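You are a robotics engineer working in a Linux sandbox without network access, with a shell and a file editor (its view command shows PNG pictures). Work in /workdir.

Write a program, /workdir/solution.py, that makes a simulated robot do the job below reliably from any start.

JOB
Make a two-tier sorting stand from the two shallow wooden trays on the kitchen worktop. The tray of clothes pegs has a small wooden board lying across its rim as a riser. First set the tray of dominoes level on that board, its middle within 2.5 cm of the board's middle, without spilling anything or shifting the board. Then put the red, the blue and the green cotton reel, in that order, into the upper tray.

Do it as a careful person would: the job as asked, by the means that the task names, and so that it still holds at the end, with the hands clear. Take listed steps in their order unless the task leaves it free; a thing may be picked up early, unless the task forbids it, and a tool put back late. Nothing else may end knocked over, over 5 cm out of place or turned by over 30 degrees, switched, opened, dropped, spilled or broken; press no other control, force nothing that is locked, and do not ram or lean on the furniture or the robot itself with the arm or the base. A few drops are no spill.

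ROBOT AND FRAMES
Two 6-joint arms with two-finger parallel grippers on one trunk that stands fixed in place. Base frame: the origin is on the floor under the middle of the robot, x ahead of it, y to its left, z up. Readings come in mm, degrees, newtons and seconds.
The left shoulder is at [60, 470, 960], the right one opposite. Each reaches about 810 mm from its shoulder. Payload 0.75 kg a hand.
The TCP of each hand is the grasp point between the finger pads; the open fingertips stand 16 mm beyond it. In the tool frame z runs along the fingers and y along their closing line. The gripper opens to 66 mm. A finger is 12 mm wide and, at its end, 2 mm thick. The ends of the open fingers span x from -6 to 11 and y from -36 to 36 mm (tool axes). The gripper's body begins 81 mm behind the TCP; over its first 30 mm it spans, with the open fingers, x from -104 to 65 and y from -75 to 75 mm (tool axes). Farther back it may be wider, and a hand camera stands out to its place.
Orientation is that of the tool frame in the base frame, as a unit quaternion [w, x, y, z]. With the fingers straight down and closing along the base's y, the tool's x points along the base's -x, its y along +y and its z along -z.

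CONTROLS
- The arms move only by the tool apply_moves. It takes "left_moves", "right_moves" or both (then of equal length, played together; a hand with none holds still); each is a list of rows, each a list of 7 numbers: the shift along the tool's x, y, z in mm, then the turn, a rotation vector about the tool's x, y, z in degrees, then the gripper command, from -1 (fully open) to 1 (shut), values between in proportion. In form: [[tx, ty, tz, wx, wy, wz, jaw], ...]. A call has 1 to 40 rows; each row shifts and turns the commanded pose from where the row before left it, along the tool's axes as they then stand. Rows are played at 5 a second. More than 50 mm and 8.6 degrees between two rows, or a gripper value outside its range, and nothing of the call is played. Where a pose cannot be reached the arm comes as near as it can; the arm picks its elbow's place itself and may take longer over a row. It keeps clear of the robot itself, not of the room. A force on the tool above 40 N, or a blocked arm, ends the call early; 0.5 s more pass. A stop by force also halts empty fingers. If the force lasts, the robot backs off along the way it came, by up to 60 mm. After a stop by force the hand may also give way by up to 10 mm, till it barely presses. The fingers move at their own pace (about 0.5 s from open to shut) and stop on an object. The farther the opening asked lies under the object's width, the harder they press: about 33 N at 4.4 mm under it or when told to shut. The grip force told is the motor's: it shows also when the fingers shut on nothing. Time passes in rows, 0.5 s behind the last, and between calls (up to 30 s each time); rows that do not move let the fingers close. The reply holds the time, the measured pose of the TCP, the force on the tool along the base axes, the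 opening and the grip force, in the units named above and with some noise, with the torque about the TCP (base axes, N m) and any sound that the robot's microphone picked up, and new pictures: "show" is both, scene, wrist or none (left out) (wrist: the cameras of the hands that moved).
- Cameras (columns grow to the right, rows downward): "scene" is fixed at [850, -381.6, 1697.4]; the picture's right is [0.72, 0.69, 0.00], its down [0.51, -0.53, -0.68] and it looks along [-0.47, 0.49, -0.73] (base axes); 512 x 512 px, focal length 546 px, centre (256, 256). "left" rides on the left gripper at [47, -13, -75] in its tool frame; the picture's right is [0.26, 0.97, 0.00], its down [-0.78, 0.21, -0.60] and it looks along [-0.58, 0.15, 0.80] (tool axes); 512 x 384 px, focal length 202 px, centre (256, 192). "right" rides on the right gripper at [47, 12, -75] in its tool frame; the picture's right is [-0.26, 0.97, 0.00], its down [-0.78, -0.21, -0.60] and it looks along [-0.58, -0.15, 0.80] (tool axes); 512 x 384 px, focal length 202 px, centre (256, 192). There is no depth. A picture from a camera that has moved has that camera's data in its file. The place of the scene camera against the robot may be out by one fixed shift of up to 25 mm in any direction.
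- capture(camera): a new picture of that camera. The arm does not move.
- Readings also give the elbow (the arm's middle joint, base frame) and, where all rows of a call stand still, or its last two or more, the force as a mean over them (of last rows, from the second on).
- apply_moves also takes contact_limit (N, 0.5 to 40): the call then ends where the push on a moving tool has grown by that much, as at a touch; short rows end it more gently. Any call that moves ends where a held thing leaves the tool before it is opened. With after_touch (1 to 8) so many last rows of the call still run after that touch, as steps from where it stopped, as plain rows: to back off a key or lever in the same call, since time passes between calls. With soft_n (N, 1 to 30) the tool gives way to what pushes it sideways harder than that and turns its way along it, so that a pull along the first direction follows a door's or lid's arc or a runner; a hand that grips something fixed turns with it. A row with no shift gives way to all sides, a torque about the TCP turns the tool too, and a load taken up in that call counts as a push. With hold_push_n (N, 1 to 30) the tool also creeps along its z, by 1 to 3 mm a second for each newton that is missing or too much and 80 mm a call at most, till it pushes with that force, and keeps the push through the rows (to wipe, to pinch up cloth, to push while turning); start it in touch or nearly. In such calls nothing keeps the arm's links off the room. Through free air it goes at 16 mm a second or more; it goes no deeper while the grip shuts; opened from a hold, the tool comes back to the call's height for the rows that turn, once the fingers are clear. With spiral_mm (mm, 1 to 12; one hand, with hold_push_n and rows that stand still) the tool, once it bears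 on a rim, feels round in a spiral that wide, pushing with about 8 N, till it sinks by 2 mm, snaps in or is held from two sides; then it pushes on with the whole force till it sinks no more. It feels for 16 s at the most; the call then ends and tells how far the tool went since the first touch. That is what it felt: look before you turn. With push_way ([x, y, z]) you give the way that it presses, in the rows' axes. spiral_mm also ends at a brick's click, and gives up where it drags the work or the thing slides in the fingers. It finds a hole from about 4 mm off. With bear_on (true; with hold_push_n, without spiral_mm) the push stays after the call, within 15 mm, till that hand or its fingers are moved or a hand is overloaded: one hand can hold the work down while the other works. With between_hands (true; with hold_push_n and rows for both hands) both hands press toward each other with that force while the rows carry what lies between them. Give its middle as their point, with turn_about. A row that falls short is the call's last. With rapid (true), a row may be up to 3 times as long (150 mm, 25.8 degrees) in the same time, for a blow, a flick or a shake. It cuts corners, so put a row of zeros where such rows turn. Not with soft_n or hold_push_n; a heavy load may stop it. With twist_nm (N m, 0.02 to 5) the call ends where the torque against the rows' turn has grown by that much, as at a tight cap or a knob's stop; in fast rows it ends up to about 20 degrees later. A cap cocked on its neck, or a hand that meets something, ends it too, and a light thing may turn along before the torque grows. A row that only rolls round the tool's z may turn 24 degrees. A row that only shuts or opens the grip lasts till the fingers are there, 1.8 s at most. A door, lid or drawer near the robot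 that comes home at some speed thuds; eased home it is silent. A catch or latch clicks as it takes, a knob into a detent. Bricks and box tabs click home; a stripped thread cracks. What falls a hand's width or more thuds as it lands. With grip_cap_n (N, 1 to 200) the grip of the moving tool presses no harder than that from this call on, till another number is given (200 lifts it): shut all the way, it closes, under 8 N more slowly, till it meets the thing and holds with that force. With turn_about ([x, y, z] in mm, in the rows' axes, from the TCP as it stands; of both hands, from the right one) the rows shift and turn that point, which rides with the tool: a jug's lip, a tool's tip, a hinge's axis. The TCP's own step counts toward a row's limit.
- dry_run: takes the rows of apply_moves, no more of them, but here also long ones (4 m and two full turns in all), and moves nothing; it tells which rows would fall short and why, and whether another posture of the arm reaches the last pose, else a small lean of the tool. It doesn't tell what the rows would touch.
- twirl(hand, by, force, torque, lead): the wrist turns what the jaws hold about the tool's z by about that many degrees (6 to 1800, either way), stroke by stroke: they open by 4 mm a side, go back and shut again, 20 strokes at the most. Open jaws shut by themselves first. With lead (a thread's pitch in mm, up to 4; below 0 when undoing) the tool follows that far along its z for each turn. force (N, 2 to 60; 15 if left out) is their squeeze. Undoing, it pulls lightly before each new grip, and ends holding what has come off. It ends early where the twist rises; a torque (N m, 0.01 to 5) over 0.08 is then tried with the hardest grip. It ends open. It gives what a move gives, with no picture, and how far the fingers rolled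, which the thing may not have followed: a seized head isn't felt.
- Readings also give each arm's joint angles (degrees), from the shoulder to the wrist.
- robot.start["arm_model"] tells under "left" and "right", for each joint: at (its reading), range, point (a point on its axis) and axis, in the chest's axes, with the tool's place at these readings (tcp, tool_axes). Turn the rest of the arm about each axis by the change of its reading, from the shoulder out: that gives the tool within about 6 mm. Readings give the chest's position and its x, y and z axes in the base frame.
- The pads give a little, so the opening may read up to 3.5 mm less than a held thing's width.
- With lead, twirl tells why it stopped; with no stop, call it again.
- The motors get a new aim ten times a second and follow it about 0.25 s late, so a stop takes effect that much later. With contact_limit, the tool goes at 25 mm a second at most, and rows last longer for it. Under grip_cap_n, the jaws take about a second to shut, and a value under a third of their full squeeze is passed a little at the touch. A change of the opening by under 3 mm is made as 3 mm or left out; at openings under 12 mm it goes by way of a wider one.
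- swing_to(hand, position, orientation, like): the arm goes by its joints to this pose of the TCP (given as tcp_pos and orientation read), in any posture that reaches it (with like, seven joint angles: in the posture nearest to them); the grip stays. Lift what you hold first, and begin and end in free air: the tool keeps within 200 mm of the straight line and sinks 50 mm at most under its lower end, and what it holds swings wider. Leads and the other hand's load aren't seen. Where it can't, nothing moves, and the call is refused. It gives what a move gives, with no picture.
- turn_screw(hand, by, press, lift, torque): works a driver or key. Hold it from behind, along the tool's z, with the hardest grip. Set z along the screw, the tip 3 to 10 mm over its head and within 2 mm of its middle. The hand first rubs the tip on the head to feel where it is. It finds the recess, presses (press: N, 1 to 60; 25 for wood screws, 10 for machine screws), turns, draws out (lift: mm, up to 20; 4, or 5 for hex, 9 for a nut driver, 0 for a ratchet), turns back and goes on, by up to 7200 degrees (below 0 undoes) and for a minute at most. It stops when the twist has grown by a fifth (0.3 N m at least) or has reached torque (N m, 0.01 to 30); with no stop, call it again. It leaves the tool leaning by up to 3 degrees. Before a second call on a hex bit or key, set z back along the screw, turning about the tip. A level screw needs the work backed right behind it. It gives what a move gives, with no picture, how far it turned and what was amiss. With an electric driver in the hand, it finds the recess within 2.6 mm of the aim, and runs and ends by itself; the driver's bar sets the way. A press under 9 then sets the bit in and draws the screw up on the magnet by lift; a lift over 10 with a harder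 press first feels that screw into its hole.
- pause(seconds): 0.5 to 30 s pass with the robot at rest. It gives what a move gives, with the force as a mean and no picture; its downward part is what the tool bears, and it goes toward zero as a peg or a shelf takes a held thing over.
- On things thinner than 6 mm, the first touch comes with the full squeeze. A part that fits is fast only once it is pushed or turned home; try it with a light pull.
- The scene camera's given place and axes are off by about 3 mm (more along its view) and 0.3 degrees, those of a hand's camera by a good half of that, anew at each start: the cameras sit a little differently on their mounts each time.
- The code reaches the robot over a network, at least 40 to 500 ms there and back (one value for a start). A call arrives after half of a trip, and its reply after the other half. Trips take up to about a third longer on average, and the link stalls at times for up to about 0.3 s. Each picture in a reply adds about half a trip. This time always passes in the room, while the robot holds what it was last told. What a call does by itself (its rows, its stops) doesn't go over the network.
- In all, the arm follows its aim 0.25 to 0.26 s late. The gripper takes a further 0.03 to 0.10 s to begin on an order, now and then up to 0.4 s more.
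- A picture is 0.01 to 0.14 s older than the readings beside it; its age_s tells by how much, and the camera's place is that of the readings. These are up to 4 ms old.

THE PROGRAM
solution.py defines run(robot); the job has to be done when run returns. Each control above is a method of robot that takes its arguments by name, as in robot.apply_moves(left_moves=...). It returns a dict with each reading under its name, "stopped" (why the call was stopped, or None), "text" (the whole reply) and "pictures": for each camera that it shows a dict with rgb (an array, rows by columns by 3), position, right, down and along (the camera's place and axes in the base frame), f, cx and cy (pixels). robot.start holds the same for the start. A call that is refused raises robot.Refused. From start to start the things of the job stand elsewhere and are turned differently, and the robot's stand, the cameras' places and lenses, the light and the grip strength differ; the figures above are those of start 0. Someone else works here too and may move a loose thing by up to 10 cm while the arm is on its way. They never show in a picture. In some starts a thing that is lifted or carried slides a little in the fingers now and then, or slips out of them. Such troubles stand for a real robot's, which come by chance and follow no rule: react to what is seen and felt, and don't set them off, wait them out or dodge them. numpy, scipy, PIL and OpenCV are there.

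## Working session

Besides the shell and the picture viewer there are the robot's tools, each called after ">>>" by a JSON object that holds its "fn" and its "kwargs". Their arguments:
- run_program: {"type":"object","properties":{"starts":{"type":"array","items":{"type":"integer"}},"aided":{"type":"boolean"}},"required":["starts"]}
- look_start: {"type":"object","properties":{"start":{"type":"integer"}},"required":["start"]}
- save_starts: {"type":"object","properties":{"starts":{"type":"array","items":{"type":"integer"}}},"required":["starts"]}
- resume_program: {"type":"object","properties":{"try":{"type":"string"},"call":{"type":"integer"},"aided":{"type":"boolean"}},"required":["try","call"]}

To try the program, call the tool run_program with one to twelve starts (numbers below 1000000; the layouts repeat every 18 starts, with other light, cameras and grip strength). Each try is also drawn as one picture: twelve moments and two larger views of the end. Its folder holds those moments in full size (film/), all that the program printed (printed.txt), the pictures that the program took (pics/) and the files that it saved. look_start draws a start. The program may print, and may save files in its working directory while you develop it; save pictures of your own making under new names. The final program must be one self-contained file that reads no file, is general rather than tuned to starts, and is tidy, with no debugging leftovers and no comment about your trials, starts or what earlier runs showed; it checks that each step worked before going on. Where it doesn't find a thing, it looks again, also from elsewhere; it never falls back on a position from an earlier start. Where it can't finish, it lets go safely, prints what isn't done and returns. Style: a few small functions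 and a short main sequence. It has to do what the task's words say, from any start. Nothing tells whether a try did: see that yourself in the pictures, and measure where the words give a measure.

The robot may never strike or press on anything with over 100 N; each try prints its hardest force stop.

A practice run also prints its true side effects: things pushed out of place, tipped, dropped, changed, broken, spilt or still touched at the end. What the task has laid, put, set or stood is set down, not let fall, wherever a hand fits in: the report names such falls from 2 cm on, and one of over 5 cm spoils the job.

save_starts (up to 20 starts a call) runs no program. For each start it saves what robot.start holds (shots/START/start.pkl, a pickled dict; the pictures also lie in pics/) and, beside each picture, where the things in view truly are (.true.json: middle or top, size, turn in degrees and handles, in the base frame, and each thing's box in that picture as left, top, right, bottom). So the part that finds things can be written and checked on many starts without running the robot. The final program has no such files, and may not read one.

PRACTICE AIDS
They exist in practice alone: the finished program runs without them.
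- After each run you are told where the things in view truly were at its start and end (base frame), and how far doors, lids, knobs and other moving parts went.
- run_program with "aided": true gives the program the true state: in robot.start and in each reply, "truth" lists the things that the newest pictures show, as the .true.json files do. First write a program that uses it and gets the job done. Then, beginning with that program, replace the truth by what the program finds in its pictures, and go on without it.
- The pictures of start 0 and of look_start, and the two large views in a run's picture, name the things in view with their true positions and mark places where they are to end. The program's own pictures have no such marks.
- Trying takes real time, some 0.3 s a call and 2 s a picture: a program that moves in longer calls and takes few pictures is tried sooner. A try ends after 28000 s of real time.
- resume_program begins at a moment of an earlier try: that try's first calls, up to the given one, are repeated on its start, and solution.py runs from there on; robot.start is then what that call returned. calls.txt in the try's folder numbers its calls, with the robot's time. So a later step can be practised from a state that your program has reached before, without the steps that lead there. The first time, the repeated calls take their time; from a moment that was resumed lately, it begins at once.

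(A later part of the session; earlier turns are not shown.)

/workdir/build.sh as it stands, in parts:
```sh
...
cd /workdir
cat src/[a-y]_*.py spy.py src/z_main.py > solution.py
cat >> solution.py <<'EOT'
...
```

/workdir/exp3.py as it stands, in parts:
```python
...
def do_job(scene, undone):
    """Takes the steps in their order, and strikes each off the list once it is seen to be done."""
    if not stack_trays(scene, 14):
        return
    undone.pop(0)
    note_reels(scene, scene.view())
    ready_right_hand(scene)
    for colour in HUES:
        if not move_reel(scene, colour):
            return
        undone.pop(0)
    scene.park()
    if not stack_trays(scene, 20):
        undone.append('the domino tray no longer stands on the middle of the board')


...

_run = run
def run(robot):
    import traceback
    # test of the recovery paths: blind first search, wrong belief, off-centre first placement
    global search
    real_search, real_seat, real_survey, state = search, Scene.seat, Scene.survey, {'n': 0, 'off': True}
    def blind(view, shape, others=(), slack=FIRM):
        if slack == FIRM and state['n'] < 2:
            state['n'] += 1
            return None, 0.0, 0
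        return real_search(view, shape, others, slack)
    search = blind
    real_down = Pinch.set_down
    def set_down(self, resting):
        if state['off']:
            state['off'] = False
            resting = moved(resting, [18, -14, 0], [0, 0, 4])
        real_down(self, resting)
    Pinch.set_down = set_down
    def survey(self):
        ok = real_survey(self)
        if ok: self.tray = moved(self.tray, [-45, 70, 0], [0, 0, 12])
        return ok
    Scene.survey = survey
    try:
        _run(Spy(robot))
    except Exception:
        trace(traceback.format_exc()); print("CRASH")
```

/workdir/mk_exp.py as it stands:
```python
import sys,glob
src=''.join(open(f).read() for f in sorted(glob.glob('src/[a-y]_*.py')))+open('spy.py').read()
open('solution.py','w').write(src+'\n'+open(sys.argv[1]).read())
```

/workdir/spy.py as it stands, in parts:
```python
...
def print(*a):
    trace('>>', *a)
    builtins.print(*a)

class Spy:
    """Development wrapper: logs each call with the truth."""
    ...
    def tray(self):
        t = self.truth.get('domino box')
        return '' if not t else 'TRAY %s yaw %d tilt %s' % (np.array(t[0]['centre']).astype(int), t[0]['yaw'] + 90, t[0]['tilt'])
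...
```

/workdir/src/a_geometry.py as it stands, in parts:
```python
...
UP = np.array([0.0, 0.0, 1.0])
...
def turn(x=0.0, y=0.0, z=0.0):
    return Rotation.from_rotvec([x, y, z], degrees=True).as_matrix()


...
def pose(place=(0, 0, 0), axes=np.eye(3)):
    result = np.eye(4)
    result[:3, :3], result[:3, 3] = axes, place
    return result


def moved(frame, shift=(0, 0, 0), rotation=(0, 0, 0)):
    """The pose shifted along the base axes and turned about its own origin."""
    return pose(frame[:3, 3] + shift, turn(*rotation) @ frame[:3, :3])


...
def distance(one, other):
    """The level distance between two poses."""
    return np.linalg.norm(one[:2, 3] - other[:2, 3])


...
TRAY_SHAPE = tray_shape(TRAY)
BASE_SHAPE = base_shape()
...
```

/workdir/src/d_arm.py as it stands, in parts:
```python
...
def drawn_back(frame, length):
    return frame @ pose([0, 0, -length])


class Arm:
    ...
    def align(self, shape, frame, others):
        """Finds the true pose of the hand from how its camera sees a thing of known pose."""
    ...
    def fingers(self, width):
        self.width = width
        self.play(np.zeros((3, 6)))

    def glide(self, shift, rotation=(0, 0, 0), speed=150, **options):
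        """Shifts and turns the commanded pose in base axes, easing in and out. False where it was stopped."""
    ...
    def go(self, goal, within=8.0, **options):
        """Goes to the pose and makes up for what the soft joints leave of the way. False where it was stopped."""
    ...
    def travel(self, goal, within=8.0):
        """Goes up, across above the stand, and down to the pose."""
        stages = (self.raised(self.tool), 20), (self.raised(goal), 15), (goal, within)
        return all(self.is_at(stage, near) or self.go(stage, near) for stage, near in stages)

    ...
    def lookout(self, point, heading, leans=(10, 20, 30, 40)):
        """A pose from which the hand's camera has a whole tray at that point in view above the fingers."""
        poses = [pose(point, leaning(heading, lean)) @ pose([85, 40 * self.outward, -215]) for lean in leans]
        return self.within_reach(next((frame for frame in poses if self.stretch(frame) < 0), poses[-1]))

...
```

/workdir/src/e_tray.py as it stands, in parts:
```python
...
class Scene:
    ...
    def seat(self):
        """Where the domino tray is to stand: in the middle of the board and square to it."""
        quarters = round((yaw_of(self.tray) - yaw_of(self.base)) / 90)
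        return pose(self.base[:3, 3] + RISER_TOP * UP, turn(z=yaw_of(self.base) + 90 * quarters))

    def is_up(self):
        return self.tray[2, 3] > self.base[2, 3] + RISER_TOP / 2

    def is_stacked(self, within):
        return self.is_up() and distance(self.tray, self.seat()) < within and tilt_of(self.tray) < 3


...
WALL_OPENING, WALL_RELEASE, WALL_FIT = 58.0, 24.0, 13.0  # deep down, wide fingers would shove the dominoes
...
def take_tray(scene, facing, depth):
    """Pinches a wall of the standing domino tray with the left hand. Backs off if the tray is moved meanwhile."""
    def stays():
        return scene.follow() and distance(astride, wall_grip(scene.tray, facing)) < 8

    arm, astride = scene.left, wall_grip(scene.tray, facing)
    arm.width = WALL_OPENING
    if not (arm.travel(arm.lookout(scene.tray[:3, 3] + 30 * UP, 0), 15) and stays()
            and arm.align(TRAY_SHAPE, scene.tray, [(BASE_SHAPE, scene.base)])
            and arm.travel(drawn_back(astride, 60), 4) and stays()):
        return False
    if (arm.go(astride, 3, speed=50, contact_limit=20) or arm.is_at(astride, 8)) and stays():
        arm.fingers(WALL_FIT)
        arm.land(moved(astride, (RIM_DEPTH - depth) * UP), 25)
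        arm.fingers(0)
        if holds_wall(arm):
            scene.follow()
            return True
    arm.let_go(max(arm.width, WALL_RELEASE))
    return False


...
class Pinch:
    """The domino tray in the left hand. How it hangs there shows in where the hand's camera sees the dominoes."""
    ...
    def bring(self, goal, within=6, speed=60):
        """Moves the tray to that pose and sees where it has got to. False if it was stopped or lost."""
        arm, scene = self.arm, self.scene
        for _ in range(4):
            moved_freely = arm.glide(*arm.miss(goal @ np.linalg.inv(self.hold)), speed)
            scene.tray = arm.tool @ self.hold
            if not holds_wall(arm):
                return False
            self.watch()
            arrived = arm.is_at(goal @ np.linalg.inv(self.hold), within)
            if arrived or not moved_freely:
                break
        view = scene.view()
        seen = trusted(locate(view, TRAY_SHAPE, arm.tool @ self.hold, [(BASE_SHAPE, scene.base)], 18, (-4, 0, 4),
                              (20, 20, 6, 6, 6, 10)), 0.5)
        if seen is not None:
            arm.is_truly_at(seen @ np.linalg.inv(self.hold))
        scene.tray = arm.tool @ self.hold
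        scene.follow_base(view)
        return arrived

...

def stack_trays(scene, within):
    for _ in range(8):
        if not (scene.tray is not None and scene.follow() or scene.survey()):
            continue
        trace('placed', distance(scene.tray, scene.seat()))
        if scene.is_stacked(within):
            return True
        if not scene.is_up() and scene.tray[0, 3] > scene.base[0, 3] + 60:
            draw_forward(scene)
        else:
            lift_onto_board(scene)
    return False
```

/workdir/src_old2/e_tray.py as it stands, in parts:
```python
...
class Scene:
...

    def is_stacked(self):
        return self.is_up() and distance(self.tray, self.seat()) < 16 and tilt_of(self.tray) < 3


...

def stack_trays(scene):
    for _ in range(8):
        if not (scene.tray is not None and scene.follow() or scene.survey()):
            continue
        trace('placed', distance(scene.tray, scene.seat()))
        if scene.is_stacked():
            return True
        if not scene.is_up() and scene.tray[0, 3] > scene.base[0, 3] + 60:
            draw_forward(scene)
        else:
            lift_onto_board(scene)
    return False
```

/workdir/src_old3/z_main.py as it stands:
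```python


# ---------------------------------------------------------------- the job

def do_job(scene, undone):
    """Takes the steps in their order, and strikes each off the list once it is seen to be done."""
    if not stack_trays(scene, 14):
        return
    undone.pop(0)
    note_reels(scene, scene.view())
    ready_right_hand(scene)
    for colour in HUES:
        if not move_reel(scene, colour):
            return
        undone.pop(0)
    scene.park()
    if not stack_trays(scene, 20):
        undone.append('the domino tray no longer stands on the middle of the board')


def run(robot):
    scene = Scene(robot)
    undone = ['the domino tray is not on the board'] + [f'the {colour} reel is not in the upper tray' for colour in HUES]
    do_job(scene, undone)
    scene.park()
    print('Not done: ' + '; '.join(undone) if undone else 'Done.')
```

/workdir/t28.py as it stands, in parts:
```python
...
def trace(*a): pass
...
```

```bash
cd /workdir; grep -v "capture" runs/020_start108/trace.txt | cut -c1-190 | awk '/#60 /,0' | grep -v "^   fit" | head -60; echo; grep -v "capture" runs/020_start119/trace.txt | cut -c1-170 | grep -v "^   fit" | awk '/^placed 2[0-9]\./,0' | head -48; python3 - <<'E'
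import pickle
log=pickle.load(open('runs/020_start112/log.pkl','rb'))
for n,name,kw,r in log:
    if n in (41,58): print(r['left_joint angles'], r['left_elbow'])
s=pickle.load(open('shots/0/start.pkl','rb'))
print([j['range'] for j in s['arm_model']['left']['joints']] if 'joints' in s['arm_model']['left'] else s['arm_model']['left'])
E
```

```text
 #60 99s l [ 523  103 1013] z [ 23  -1 -52] F [ 4 -6  8] op 7.2 22  TRAY [ 538    6 1011] yaw 3 tilt 0
 #61 100s l [ 522  102 1012] z [ 23  -1 -52] F [-7  5  1] op 24.2 0  TRAY [ 538    6 1011] yaw 3 tilt 0
 #62 102s l [ 497  107 1083] z [ 22   0 -53] F [-13  12 -12] op 24.2 0  TRAY [ 538    6 1011] yaw 3 tilt 0
 #63 103s l [ 487  117 1104] z [ 22   1 -53] F [ -1   2 -10] op 24.2 0  TRAY [ 538    6 1011] yaw 3 tilt 0
 #64 106s l [ 266  567 1166] z [ -1   0 -57] F [11  5  9] op 24.2 0  TRAY [ 538    6 1011] yaw 3 tilt 0
follow base [513.1   9.3 907. ] tray [530.9  -4.3 982.9] [-0.  -0.   3.1]
placed 22.394568318659815
 #66 111s l [ 350   48 1153] z [ 29   2 -49] F [-10  27 -17] op 58.2 0  TRAY [ 538    6 1011] yaw 3 tilt 0
follow base [513.1   9.2 907. ] tray [530.9  -4.3 982.9] [-0.  -0.   3.1]
follow base [513.1   9.3 907. ] tray [530.9  -4.3 982.9] [-0.  -0.   3.1]
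placed 22.362600738032455
follow base [513.1   9.3 907. ] tray [530.9  -4.3 982.9] [-0.  -0.   3.1]
align left 0.72 156 10 offset [-7.6  7.9  3. ] skew [ 5.1  0.9 -2.2]
 #72 118s l [ 472  110 1116] z [ 25   6 -51] F [-9  9 -5] op 58.2 0  TRAY [ 538    6 1011] yaw 3 tilt 0
 #73 119s l [ 477  105 1107] z [ 25   6 -51] F [-12  13  -7] op 58.2 0  TRAY [ 538    6 1011] yaw 3 tilt 0
 #74 120s l [ 478  103 1105] z [ 25   6 -51] F [-10  11  -6] op 58.2 0  TRAY [ 538    6 1011] yaw 3 tilt 0
 #75 121s l [ 480  102 1104] z [ 25   6 -51] F [ 0 -1  5] op 58.2 0  TRAY [ 538    6 1011] yaw 3 tilt 0
follow base [513.1   9.3 907. ] tray [530.9  -4.3 982.9] [-0.  -0.   3.1]
 #77 126s l [ 514   88 1039] z [ 24   7 -51] F [ 0 -1  3] op 58.2 0  TRAY [ 538    6 1011] yaw 3 tilt 0
 #78 127s l [ 522   86 1026] z [ 25   7 -51] F [-4  3  3] op 58.2 0  TRAY [ 538    6 1011] yaw 3 tilt 0
 #79 128s l [ 523   86 1026] z [ 25   6 -51] F [-2  3  3] op 58.2 0  TRAY [ 538    6 1011] yaw 3 tilt 0
follow base [513.    9.3 907. ] tray [530.8  -4.3 983. ] [-0.  -0.   3.1]
 #81 130s l [ 525   88 1026] z [ 25   7 -51] F [-3  4  2] op 13.3 1  TRAY [ 540   -7 1011] yaw 3 tilt 0
 #82 132s l [ 526   87 1024] z [ 25   7 -51] F [-1  4  5] op 13.7 1  TRAY [ 540   -8 1011] yaw 3 tilt 0
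 #83 133s l [ 530   82 1004] z [ 24   7 -51] F [11 -8  5] op 12.6 0  TRAY [ 542  -13 1011] yaw 2 tilt 0
 #84 134s l [ 529   81 1005] z [ 25   6 -51] F [ 16 -15   7] op 7.2 22  TRAY [ 542  -15 1011] yaw 3 tilt 0
follow base [513.    9.6 907. ] tray [535.  -25.9 983. ] [-0.  -0.   2.5]
 #87 139s l [ 526   80 1005] z [ 24   0 -52] F [-8  7  0] op 7.3 22 STOP stopped in row 10 (left hand): the force on the tool passed its limit  TRAY [ 541  -17 1011] yaw 5 tilt 0
watch 0.99 [-0.5 -0.   0.3  5.9 -0.8  1.9] depth 35
follow base [512.9   9.1 907. ] tray [534.4 -28.  983.1] [-0.2 -0.   4.4]
 #90 142s l [ 526   80 1006] z [ 24   0 -52] F [-18  17  -8] op 24.2 0  TRAY [ 541  -17 1011] yaw 5 tilt 0
 #91 144s l [ 496   88 1088] z [ 24   0 -52] F [-1  3 -2] op 24.2 0  TRAY [ 541  -17 1011] yaw 5 tilt 0
 #92 146s l [ 491   93 1091] z [ 23   1 -52] F [-1  2 -6] op 24.2 0  TRAY [ 541  -17 1011] yaw 5 tilt 0
 #93 147s l [ 482  101 1118] z [ 24   0 -52] F [ 0  0 -5] op 24.2 0  TRAY [ 541  -17 1011] yaw 5 tilt 0
 #94 149s l [ 265  568 1166] z [ -1   0 -57] F [10  4  9] op 24.2 0  TRAY [ 541  -17 1011] yaw 5 tilt 0
follow base [513.    9.1 906.9] tray [534.6 -27.7 982.9] [-0.  -0.   4.4]
placed 42.65098029703182
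 #96 154s l [ 336    3 1115] z [ 37   5 -44] F [ -9  29 -15] op 58.2 0  TRAY [ 541  -17 1011] yaw 5 tilt 0
follow base [513.    9.2 906.9] tray [534.6 -27.7 982.8] [-0.  -0.   4.4]
follow base [513.    9.2 906.9] tray [534.6 -27.6 982.8] [-0.  -0.   4.4]
placed 42.66781853050443
follow base [513.1   9.1 906.8] tray [534.6 -27.6 982.8] [-0.  -0.   4.4]
follow base [513.1   9.3 906.8] tray [534.6 -27.6 982.7] [-0.  -0.   4.4]
placed 42.74814314088063
follow base [513.    9.3 906.7] tray [534.6 -27.6 982.7] [-0.  -0.   4.4]
follow base [513.    9.1 906.7] tray [534.7 -27.6 982.7] [-0.  -0.   4.4]
placed 42.640609913863344
follow base [513.1   9.3 906.7] tray [534.7 -27.6 982.6] [-0.  -0.   4.4]
 #108 168s l [ 265  567 1166] z [ -1   0 -57] F [11  4  9] op 58.2 0  TRAY [ 541  -17 1011] yaw 5 tilt 0
>> Not done: the domino tray is not on the board; the red reel is not in the upper tray; the blue reel is not in the upper tray; the green reel is not in the upper tray

placed 22.789491085838872
 #82 160s l [ 245   40 1152] z [ 30  -2 -49] F [ -3  21 -14] op 58.0 0  TRAY [ 437    7 1011] yaw 3 tilt 0
follow base [402.1  12.2 910.7] tray [419.8  -2.2 986.9] [0.  0.  3.1]
align left 0.77 174 10 offset [-11.5  -2.9   6.8] skew [-2.   1.  -2.7]
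 #85 165s l [ 390   96 1116] z [ 25  -1 -52] F [-12  17  -9] op 58.0 0  TRAY [ 437    7 1011] yaw 3 tilt 0
 #86 167s l [ 395   91 1078] z [ 25  -1 -52] F [ 5 -9  7] op 58.0 0  TRAY [ 437    7 1011] yaw 3 tilt 0
 #87 168s l [ 395   94 1071] z [ 25   0 -52] F [ 12 -19   8] op 58.0 0  TRAY [ 437    7 1011] yaw 3 tilt 0
 #88 170s l [ 394   95 1077] z [ 25   0 -51] F [ 5 -9 -2] op 58.0 0  TRAY [ 437    7 1011] yaw 3 tilt 0
follow base [402.   12.2 910.7] tray [419.8  -2.2 986.9] [0.  0.  3.1]
 #90 174s l [ 415  101 1048] z [ 26  -2 -51] F [ 2 -4  6] op 58.0 0  TRAY [ 437    7 1011] yaw 3 tilt 0
 #91 176s l [ 418   98 1027] z [ 25  -1 -51] F [-1  1  5] op 58.0 0  TRAY [ 437    7 1011] yaw 3 tilt 0
follow base [402.1  12.1 910.7] tray [419.8  -2.2 986.9] [0.  0.  3.1]
 #93 179s l [ 418   98 1025] z [ 25  -1 -51] F [-5  7 -1] op 13.0 0  TRAY [ 437    7 1011] yaw 3 tilt 0
 #94 180s l [ 419   97 1023] z [ 25  -1 -51] F [ 2 -3  7] op 13.0 0  TRAY [ 437    7 1011] yaw 3 tilt 0
 #95 181s l [ 419   97 1015] z [ 25   0 -51] F [ 1 -2  7] op 13.0 0  TRAY [ 437    7 1011] yaw 3 tilt 0
 #96 183s l [ 419   96 1012] z [ 25  -1 -51] F [ 2 -3  6] op 13.0 0  TRAY [ 437    7 1011] yaw 3 tilt 0
 #97 185s l [ 419   96 1011] z [ 25  -1 -51] F [ 6 -9 12] op 6.8 33  TRAY [ 437    7 1011] yaw 3 tilt 0
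follow base [402.   12.1 910.7] tray [419.7  -2.  986.9] [0. 0. 3.]
 #100 189s l [ 419   97 1012] z [ 25  -4 -51] F [ 10 -13   2] op 6.8 33  TRAY [ 437    7 1011] yaw 3 tilt 0
watch 1.00 [-0.3 -0.1  0.3  3.2 -0.5  0.5] depth 30
 #102 192s l [ 417   97 1024] z [ 24  -3 -52] F [ -6   7 -15] op 7.6 33  TRAY [ 436    7 1017] yaw 3 tilt 3
watch 0.99 [-0.2 -0.2 -0.1  5.9 -0.6  1.2] depth 29
 #104 195s l [ 420   93 1023] z [ 24  -6 -52] F [ 15 -22  -1] op 7.6 33  TRAY [ 439    3 1020] yaw 3 tilt 1
watch 0.99 [-0.2 -0.3 -0.1  6.1 -0.6  1.4] depth 29
 #106 198s l [ 420   97 1031] z [ 25  -7 -51] F [ 15 -21  -1] op 7.6 34  TRAY [ 438    6 1030] yaw 3 tilt 0
watch 1.00 [-0.3 -0.2 -0.1  6.2 -0.6  1.5] depth 29
follow base [402.1  12.1 910.7] tray [ 421.9   -3.8 1007.4] [ 0.1 -0.1  3.3]
 #109 202s l [ 418   99 1040] z [ 25  -7 -51] F [  0  -2 -15] op 7.6 33  TRAY [ 436    8 1038] yaw 3 tilt 0
watch 0.99 [-0.2 -0.2 -0.1  6.2 -0.5  1.5] depth 29
follow base [402.2  11.8 910.7] tray [ 419.4   -1.1 1017. ] [0.3 0.3 3.3]
 #112 206s l [ 408  111 1053] z [ 25  -9 -51] F [ 14 -20   1] op 7.6 33  TRAY [ 421   19 1053] yaw 0 tilt 1
watch 0.99 [-0.3 -0.2 -0.1  6.2 -0.4  1.6] depth 29
 #114 209s l [ 405  115 1044] z [ 24  -8 -51] F [ 17 -20   0] op 7.6 33  TRAY [ 419   23 1042] yaw 0 tilt 0
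watch 0.99 [-0.5 -0.2 -0.   6.3 -0.5  1.6] depth 29
follow base [402.2  11.9 910.7] tray [ 401.3   13.6 1020.2] [0.2 0.1 0.1]
 #117 214s l [ 404  115 1038] z [ 25  -8 -51] F [ 13 -17   1] op 7.6 33  TRAY [ 418   23 1036] yaw 0 tilt 0
 #118 215s l [ 405  113 1032] z [ 25  -9 -51] F [  9 -12   0] op 7.6 33  TRAY [ 419   22 1032] yaw 0 tilt 1
 #119 217s l [ 404  114 1029] z [ 25  -9 -51] F [ 5 -7  1] op 7.6 33  TRAY [ 418   22 1029] yaw 0 tilt 1
 #120 218s l [ 404  114 1025] z [ 25  -9 -51] F [-2  0  1] op 7.6 33  TRAY [ 418   22 1025] yaw 0 tilt 1
 #121 220s l [ 405  113 1018] z [ 24  -8 -51] F [-4  6 -3] op 7.6 33  TRAY [ 419   22 1017] yaw 0 tilt 0
 #122 222s l [ 406  115 1013] z [ 24  -6 -52] F [-10  15 -10] op 7.2 33  TRAY [ 420   23 1012] yaw 0 tilt 0
 #123 223s l [ 407  114 1012] z [ 25  -5 -51] F [-7 11 -3] op 6.8 33  TRAY [ 420   23 1011] yaw -1 tilt 0
 #124 224s l [ 407  112 1012] z [ 25  -5 -51] F [ 3 -4 10] op 6.8 33  TRAY [ 419   21 1011] yaw -2 tilt 0
 #125 226s l [ 407  112 1012] z [ 25  -5 -51] F [ 5 -4 11] op 6.8 33  TRAY [ 419   21 1011] yaw -2 tilt 0
 #126 227s l [ 407  112 1012] z [ 25  -6 -51] F [  9 -11  16] op 6.8 33  TRAY [ 419   21 1011] yaw -2 tilt 0
 #127 230s l [ 407  112 1012] z [ 25  -6 -51] F [ 0 -2  1] op 24.1 0  TRAY [ 419   21 1011] yaw -2 tilt 0
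 #128 232s l [ 379  114 1068] z [ 23  -4 -52] F [ 1  0 -8] op 24.1 0  TRAY [ 419   21 1011] yaw -2 tilt 0
 #129 233s l [ 378  114 1095] z [ 25  -6 -51] F [ 1  1 -9] op 24.1 0  TRAY [ 419   21 1011] yaw -2 tilt 0
[60.3, 16.4, 0.0, 73.3, -18.9, 73.3, 63.0] [130.0, 347.0, 1230.9]
[91.6, 26.2, 0.0, 50.4, -41.5, 102.8, 82.6] [55.0, 284.1, 1203.1]
{'at': [-40.75, -14.01, 0.0, 88.94, -0.09, 106.74, -40.76], 'range': [[-175.0, 175.0], [-104.0, 70.0], [0.0, 0.0], [2.0, 178.0], [-175.0, 175.0], [-105.0, 126.0], [-175.0, 175.0]], 'point': [[60.0, 470.0, -48.1], [60.0, 470.0, 0.0], [60.0, 470.0, 0.0], [48.7, 460.3, 305.5], [195.0, 586.4, 357.5], [268.2, 649.4, 383.5], [265.8, 647.5, 278.8]], 'axis': [[0.0, 0.0, -1.0], [-0.6527, 0.7576, 0.0], [0.0, 0.0, 0.0], [-0.6527, 0.7576, 0.0], [-0.7315, -0.6303, -0.2601], [-0.653, 0.7573, 0.0015], [0.023, 0.0179, 0.9996]], 'slides': [False, False, False, False, False, False, False], 'tcp': [263.7, 645.8, 183.8], 'tool_axes': [[-0.9998, -0.0008, 0.0223], [-0.0012, 0.9998, -0.0179], [-0.0222, -0.0179, -0.9996]]}
```

```bash
cd /workdir; for s in 116 118 120 121; do echo == $s; grep "^plan\|^close\|^in tray\|^put\|STOP\|^slide" runs/018_start$s/trace.txt | cut -c1-130 | tr '\n' ';' | cut -c1-1500; echo; done; grep -l "lying" runs/*/trace.txt; grep -l "r \[.*held thing left" runs/*/trace.txt
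```

```text
== 116
plan red 14;close red [-47.2  14.2  -0. ] 0.99 ;plan red 14;close red [-14.3   3.    0. ] 0.99 ;close red [-14.6   0.3   0. ] 0.91 ;put [-17.7  18.3  42. ];slide red 0.80 [-1.   1.6 -0.9];in tray? red [-18.5  13.4  32. ] 0.97;plan blue 14;close blue [ 2.9  0.3 -0. ] 0.85 ;close blue [ 3.1 -0.9 -0. ] 0.95 ;put [ 35.7 -18.6  42. ];slide blue 1.00 [-1.1  0.6 -0.8];in tray? blue [ 50.9 -14.6  32. ] 0.30;plan green 14;close green [ 5.2 -0.9  0. ] 1.00 ;close green [ 4.8 -1.9  0. ] 0.99 ;put [-18.6 -35.7  42. ];slide green 0.91 [-0.4 -1.2 -0.6];in tray? green [-18.9 -31.4  32. ] 0.42;

== 118
in tray? red None 0.00;in tray? red [-38.1  -6.7  32. ] 0.15;plan red 14;close red [ 0.4 -1.2 -0. ] 0.96 ;close red [ 0.4 -0.9 -0. ] 0.99 ;put [36.9 35.  42. ];slide red 0.85 [1.  1.8 0.9];in tray? red [54.3 40.  32. ] 0.95;plan blue 14;close blue [-0.2  8.1  0. ] 0.95 ;close blue [0.6 8.3 0. ] 0.96 ;put [-16.6  54.4  42. ];slide blue 1.00 [ 1.4  1.9 -0.4];in tray? blue [-14.7  54.1  32. ] 0.82;plan green 14;close green [ 3.4 23.6  0. ] 0.79 ;close green [12.8 64.7  0. ] 0.19 ;in tray? green None 0.00;in tray? green None 0.00;plan green 14;close green [ 1.  -4.2  0. ] 0.60 ;close green [ 1.6 -3.7  0. ] 0.79 ;put [18.  -0.5 42. ];slide green 0.73 [ 1.3  0.7 -3.2];in tray? green [21.1 -1.1 32. ] 0.84;

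== 120
 #29 50s l [ 353  261 1056] z [ 28  -6 -50] F [ 0 -1  1] op 0.0 16 STOP stopped in row 9 (left hand): the held thing left the tool;plan red 14;close red [ 3.5  2.3 -0. ] 1.00 ;close red [ 3.8  2.  -0. ] 1.00 ;put [36.4 53.7 42. ];slide red 0.84 [ 1.4 -1.  -0. ];in tray? red [47.3 41.7 32. ] 0.92;plan blue 14;close blue [ 1.7 -2.1 -0. ] 0.98 ;close blue [-30.9  60.3   0. ] 0.98 ;plan blue 14;close blue [-0.9 -1.7  0. ] 0.99 ;close blue [-0.5 -1.8  0. ] 0.98 ;put [-17.6  54.1  42. ];slide blue 1.00 [ 1.4  0.7 -0.8];in tray? blue [-15.1  44.1  32. ] 0.68;plan green 14;close green [-1.3  1.   0. ] 0.76 ;close green [-1.3 -0.1  0. ] 0.73 ;put [ 35.9 -18.3  42. ];slide green 0.59 [ 1.4  0.3 -3. ];in tray? green [ 54.2 -17.7  32. ] 0.70;

== 121
 #25 43s l [ 338  407 1030] z [ 23  -7 -52] F [-2  0 -1] op 0.0 25 STOP stopped in row 6 (left hand): the held thing left the tool;plan red 9;close red [3.2 1.9 0. ] 0.98 ;close red [3.2 1.7 0. ] 0.93 ;put [ 35.5 -18.9  42. ];slide red 0.53 [-0.2  0.  -0.1];in tray? red [32.3 -7.  32. ] 0.81;plan blue 12;close blue [ 1.9 10.6 -0. ] 0.05 lying;in tray? blue None 0.00;in tray? blue [-20.7  -3.4  27. ] 0.10;plan blue 14;close blue [-1.5  2.1  0. ] 0.96 ;close blue [-1.2  1.8  0. ] 1.00 ;put [-16.6  54.5  42. ];slide blue 1.00 [1.7 1.7 0.5];in tray? blue [-24.7  52.5  32. ] 0.65;plan green 14;close green [-0.6  0.9  0. ] 0.54 ;close green [-0.5 -0.8  0. ] 0.63 ;put [-36.    0.9  42. ];slide green 0.51 [ 0.9  0.5 -3.5];in tray? green [-26.6   0.6  32. ] 0.77;

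runs/018_start121/trace.txt
```

```bash
cd /workdir; python3 - <<'E'
p='src/e_tray.py'; s=open(p).read()
def rep(a,b):
    global s
    assert s.count(a)==1,(s.count(a),a)
    s=s.replace(a,b)
rep('''    arm.width = WALL_OPENING
    if not (arm.travel(arm.lookout(scene.tray[:3, 3] + 30 * UP, 0), 15) and stays()
            and arm.align(TRAY_SHAPE, scene.tray, [(BASE_SHAPE, scene.base)])
            and arm.travel(drawn_back(astride, 60), 4) and stays()):
        return False
''','''    arm.width = WALL_OPENING
    aligned = scene.is_up() or (arm.travel(arm.lookout(scene.tray[:3, 3] + 30 * UP, 0), 15) and stays()
                                and arm.align(TRAY_SHAPE, scene.tray, [(BASE_SHAPE, scene.base)]))
    if not (aligned and arm.travel(drawn_back(astride, 60), 4) and stays()):
        return False
''')
rep('''False if it was stopped or lost."""''','''False if it fell short or was lost."""''')
rep('''            moved_freely = arm.glide(''','''            arm.glide(''')
rep('''            if arrived or not moved_freely:''','''            if arrived:''')
rep('''def stack_trays(scene, within):''','''def stack_trays(scene):''')
rep('''scene.is_stacked(within)''','''scene.is_stacked()''')
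rep('''    def is_stacked(self, within):
        return self.is_up() and distance(self.tray, self.seat()) < within and''','''    def is_stacked(self):
        return self.is_up() and distance(self.tray, self.seat()) < 20 and''')
open(p,'w').write(s)
p='src/z_main.py'; s=open(p).read()
rep('stack_trays(scene, 14)','stack_trays(scene)'); rep('stack_trays(scene, 20)','stack_trays(scene)')
open(p,'w').write(s)
main=s
open('/workdir/exp3.py','w').write(main+'''

_run = run
def run(robot):
    import traceback
    # test of the recovery paths: off-centre first placement, reels let go on the way
    global put_reel, lower_reel
    state = {'off': True, 'red': True, 'blue': True}
    real_down, real_put, real_lower = Pinch.set_down, put_reel, lower_reel
    def set_down(self, resting):
        if state['off']:
            state['off'] = False
            resting = moved(resting, [-8, 30, 0], [0, 0, 4])
        real_down(self, resting)
    Pinch.set_down = set_down
    def put(scene, colour):
        if colour == 'red' and state['red']:
            state['red'] = False
            arm = scene.right
            arm.go(moved(arm.tool, 35 * UP) @ pose(axes=turn(y=-28)), 15)
            arm.fingers(50); arm.fingers(0)
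        real_put(scene, colour)
    def lower(scene, colour, put, hold):
        if colour == 'blue' and state['blue']:
            state['blue'] = False
            scene.right.fingers(50); scene.right.fingers(0)
            return
        real_lower(scene, colour, put, hold)
    put_reel, lower_reel = put, lower
    try:
        _run(Spy(robot))
    except Exception:
        trace(traceback.format_exc()); print("CRASH")
''')
E
python3 mk_exp.py exp3.py
```

```text
(no output)
```

>>> {"fn": "run_program", "kwargs": {"starts": [108,112,117,122], "aided": true}}

```text
start 108: the program ran to its end; ended at 370 s after 242 calls; force stops 0; side effects: none; picture: runs/021_start108/film.png
truly, at the start (base frame, mm): domino box middle [542.0, 239.0, 935.0], turned -90.0 degrees; bare bread board middle [520.0, 20.0, 973.0], turned -90.0 degrees; cotton reel middle [558.0, -225.0, 924.0], turned -59.0 degrees; cotton reel middle [467.0, -213.0, 924.0], turned 51.0 degrees; cotton reel middle [623.0, -176.0, 924.0], turned -45.0 degrees; clothes peg middle [414.0, -23.0, 916.0], turned -86.0 degrees; clothes peg middle [440.0, -25.0, 916.0], turned -86.0 degrees; clothes peg middle [469.0, -25.0, 916.0], turned -94.0 degrees; clothes peg middle [414.0, 62.0, 916.0], turned -95.0 degrees; clothes peg middle [442.0, 62.0, 916.0], turned -85.0 degrees; clothes peg middle [500.0, -22.0, 916.0], turned -93.0 degrees; peg box middle [520.0, 20.0, 935.0], turned -90.0 degrees; 0-4 domino middle [451.0, 184.0, 914.0], turned -90.0 degrees; clothes peg middle [612.0, -21.0, 916.0], turned -88.0 degrees
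truly, at the end (base frame, mm): domino box middle [519.0, 22.0, 1011.0], turned -90.0 degrees; bare bread board middle [520.0, 20.0, 973.0], turned -90.0 degrees; cotton reel middle [607.0, -214.0, 919.0], turned -79.0 degrees; cotton reel middle [467.0, -213.0, 924.0], turned 51.0 degrees; cotton reel middle [623.0, -176.0, 924.0], turned -45.0 degrees
truly, parts that move: kitchen scale tare button slides from 0 (shut) to 2 (open) mm: -0 at the start, -0 to -0 on the way, -0 at the end
Not done: the red reel is not in the upper tray; the blue reel is not in the upper tray; the green reel is not in the upper tray

start 112: the program ran to its end; ended at 249 s after 177 calls; force stops 1, the hardest at 40 N; side effects: none; picture: runs/021_start112/film.png
truly, at the start (base frame, mm): domino box middle [359.0, 340.0, 935.0], turned -90.0 degrees; bare bread board middle [370.0, -30.0, 973.0], turned -90.0 degrees; cotton reel middle [501.0, -182.0, 924.0], turned -32.0 degrees; cotton reel middle [328.0, -357.0, 924.0], turned 62.0 degrees; cotton reel middle [336.0, -197.0, 924.0], turned -93.0 degrees; clothes peg middle [264.0, -73.0, 916.0], turned -86.0 degrees; clothes peg middle [290.0, -75.0, 916.0], turned -86.0 degrees; clothes peg middle [264.0, 12.0, 916.0], turned -95.0 degrees; clothes peg middle [292.0, 12.0, 916.0], turned -85.0 degrees; clothes peg middle [319.0, 13.0, 916.0], turned -96.0 degrees; clothes peg middle [319.0, -75.0, 916.0], turned -94.0 degrees; peg box middle [370.0, -30.0, 935.0], turned -90.0 degrees; clothes peg middle [434.0, 13.0, 916.0], turned -92.0 degrees; 0-4 domino middle [268.0, 285.0, 914.0], turned -90.0 degrees; clothes peg middle [430.0, -71.0, 916.0], turned -94.0 degrees; 1-4 domino middle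 [302.0, 284.0, 914.0], turned -90.0 degrees
truly, at the end (base frame, mm): domino box middle [399.0, -15.0, 1011.0], turned -88.0 degrees; bare bread board middle [370.0, -28.0, 973.0], turned -91.0 degrees; cotton reel middle [519.0, -138.0, 919.0], turned -25.0 degrees; cotton reel middle [328.0, -357.0, 924.0], turned 62.0 degrees; cotton reel middle [336.0, -197.0, 924.0], turned -93.0 degrees; batter jug middle [578.0, 672.0, 965.0], turned 20.0 degrees; mug middle [571.0, -423.0, 948.0], turned -170.0 degrees; water jug middle [586.0, 404.0, 985.0], turned -10.0 degrees; enamel bowl middle [635.0, -660.0, 945.0], turned 180.0 degrees
truly, parts that move: kitchen scale tare button slides from 0 (shut) to 2 (open) mm: -0 at the start, -0 to -0 on the way, -0 at the end; Cloves drawer slides from 0 (shut) to 101 (open) mm: 0 at the start, 0 to 0 on the way, 0 at the end
Not done: the red reel is not in the upper tray; the blue reel is not in the upper tray; the green reel is not in the upper tray

start 117: the program ran to its end; ended at 260 s after 177 calls; force stops 0; side effects: reel blue1 was dropped, not set down; cotton reel was let fall 6 cm into its place; picture: runs/021_start117/film.png
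truly, at the start (base frame, mm): domino box middle [399.0, 206.0, 935.0], turned -90.0 degrees; bare bread board middle [370.0, -30.0, 973.0], turned -90.0 degrees; cotton reel middle [416.0, -179.0, 924.0], turned 162.0 degrees; cotton reel middle [454.0, -273.0, 924.0], turned -127.0 degrees; cotton reel middle [365.0, -200.0, 924.0], turned -20.0 degrees; clothes peg middle [292.0, 12.0, 916.0], turned -85.0 degrees; clothes peg middle [264.0, 12.0, 916.0], turned -95.0 degrees; clothes peg middle [319.0, 13.0, 916.0], turned -96.0 degrees; 0-4 domino middle [308.0, 151.0, 914.0], turned -90.0 degrees; 1-4 domino middle [342.0, 150.0, 914.0], turned -90.0 degrees; clothes peg middle [319.0, -75.0, 916.0], turned -94.0 degrees; clothes peg middle [290.0, -75.0, 916.0], turned -86.0 degrees; peg box middle [370.0, -30.0, 935.0], turned -90.0 degrees; clothes peg middle [264.0, -73.0, 916.0], turned -86.0 degrees; 2-5 domino middle [378.0, 149.0, 914.0], turned -90.0 degrees; 0-2 domino middle [308.0, 207.0, 914.0], turned -90.0 degrees
truly, at the end (base frame, mm): domino box middle [368.0, -29.0, 1011.0], turned -91.0 degrees; bare bread board middle [370.0, -29.0, 973.0], turned -90.0 degrees; cotton reel middle [383.0, 21.0, 1013.0], turned 135.0 degrees; cotton reel middle [335.0, -76.0, 1008.0], turned 110.0 degrees; cotton reel middle [324.0, 19.0, 1013.0], turned -3.0 degrees; batter jug middle [578.0, 672.0, 965.0], turned 20.0 degrees; water jug middle [586.0, 404.0, 985.0], turned -10.0 degrees; enamel bowl middle [635.0, -660.0, 945.0], turned 180.0 degrees
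truly, parts that move: kitchen scale tare button slides from 0 (shut) to 2 (open) mm: -0 at the start, -0 to -0 on the way, -0 at the end; Cloves drawer slides from 0 (shut) to 101 (open) mm: 0 at the start, 0 to 0 on the way, 0 at the end; Mustard drawer slides from 0 (shut) to 101 (open) mm: 0 at the start, 0 to 0 on the way, 0 at the end
Done.

start 122: the program ran to its end; ended at 266 s after 169 calls; force stops 0; side effects: reel blue1 was dropped, not set down; cotton reel was let fall 7 cm into its place; picture: runs/021_start122/film.png
truly, at the start (base frame, mm): domino box middle [333.0, 315.0, 935.0], turned -90.0 degrees; bare bread board middle [370.0, -30.0, 973.0], turned -90.0 degrees; cotton reel middle [457.0, -315.0, 924.0], turned -54.0 degrees; cotton reel middle [353.0, -294.0, 924.0], turned 163.0 degrees; cotton reel middle [301.0, -284.0, 924.0], turned -166.0 degrees; clothes peg middle [292.0, 12.0, 916.0], turned -85.0 degrees; clothes peg middle [264.0, 12.0, 916.0], turned -95.0 degrees; clothes peg middle [319.0, 13.0, 916.0], turned -96.0 degrees; peg box middle [370.0, -30.0, 935.0], turned -90.0 degrees; clothes peg middle [264.0, -73.0, 916.0], turned -86.0 degrees; clothes peg middle [290.0, -75.0, 916.0], turned -86.0 degrees; clothes peg middle [319.0, -75.0, 916.0], turned -94.0 degrees; clothes peg middle [434.0, 13.0, 916.0], turned -92.0 degrees; 1-4 domino middle [276.0, 259.0, 914.0], turned -90.0 degrees; 2-5 domino middle [312.0, 258.0, 914.0], turned -90.0 degrees; clothes peg middle [462.0, 12.0, 916.0], turned -85.0 degrees
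truly, at the end (base frame, mm): domino box middle [369.0, -31.0, 1011.0], turned -91.0 degrees; bare bread board middle [370.0, -30.0, 973.0], turned -90.0 degrees; cotton reel middle [372.0, 35.0, 1013.0], turned -30.0 degrees; cotton reel middle [411.0, -6.0, 1009.0], turned 166.0 degrees; cotton reel middle [385.0, -44.0, 1013.0], turned -148.0 degrees; batter jug middle [578.0, 672.0, 965.0], turned 20.0 degrees; mug middle [571.0, -423.0, 948.0], turned -170.0 degrees; water jug middle [586.0, 404.0, 985.0], turned -10.0 degrees; enamel bowl middle [635.0, -660.0, 945.0], turned 180.0 degrees
truly, parts that move: kitchen scale tare button slides from 0 (shut) to 2 (open) mm: -0 at the start, -0 to -0 on the way, -0 at the end
Done.
```

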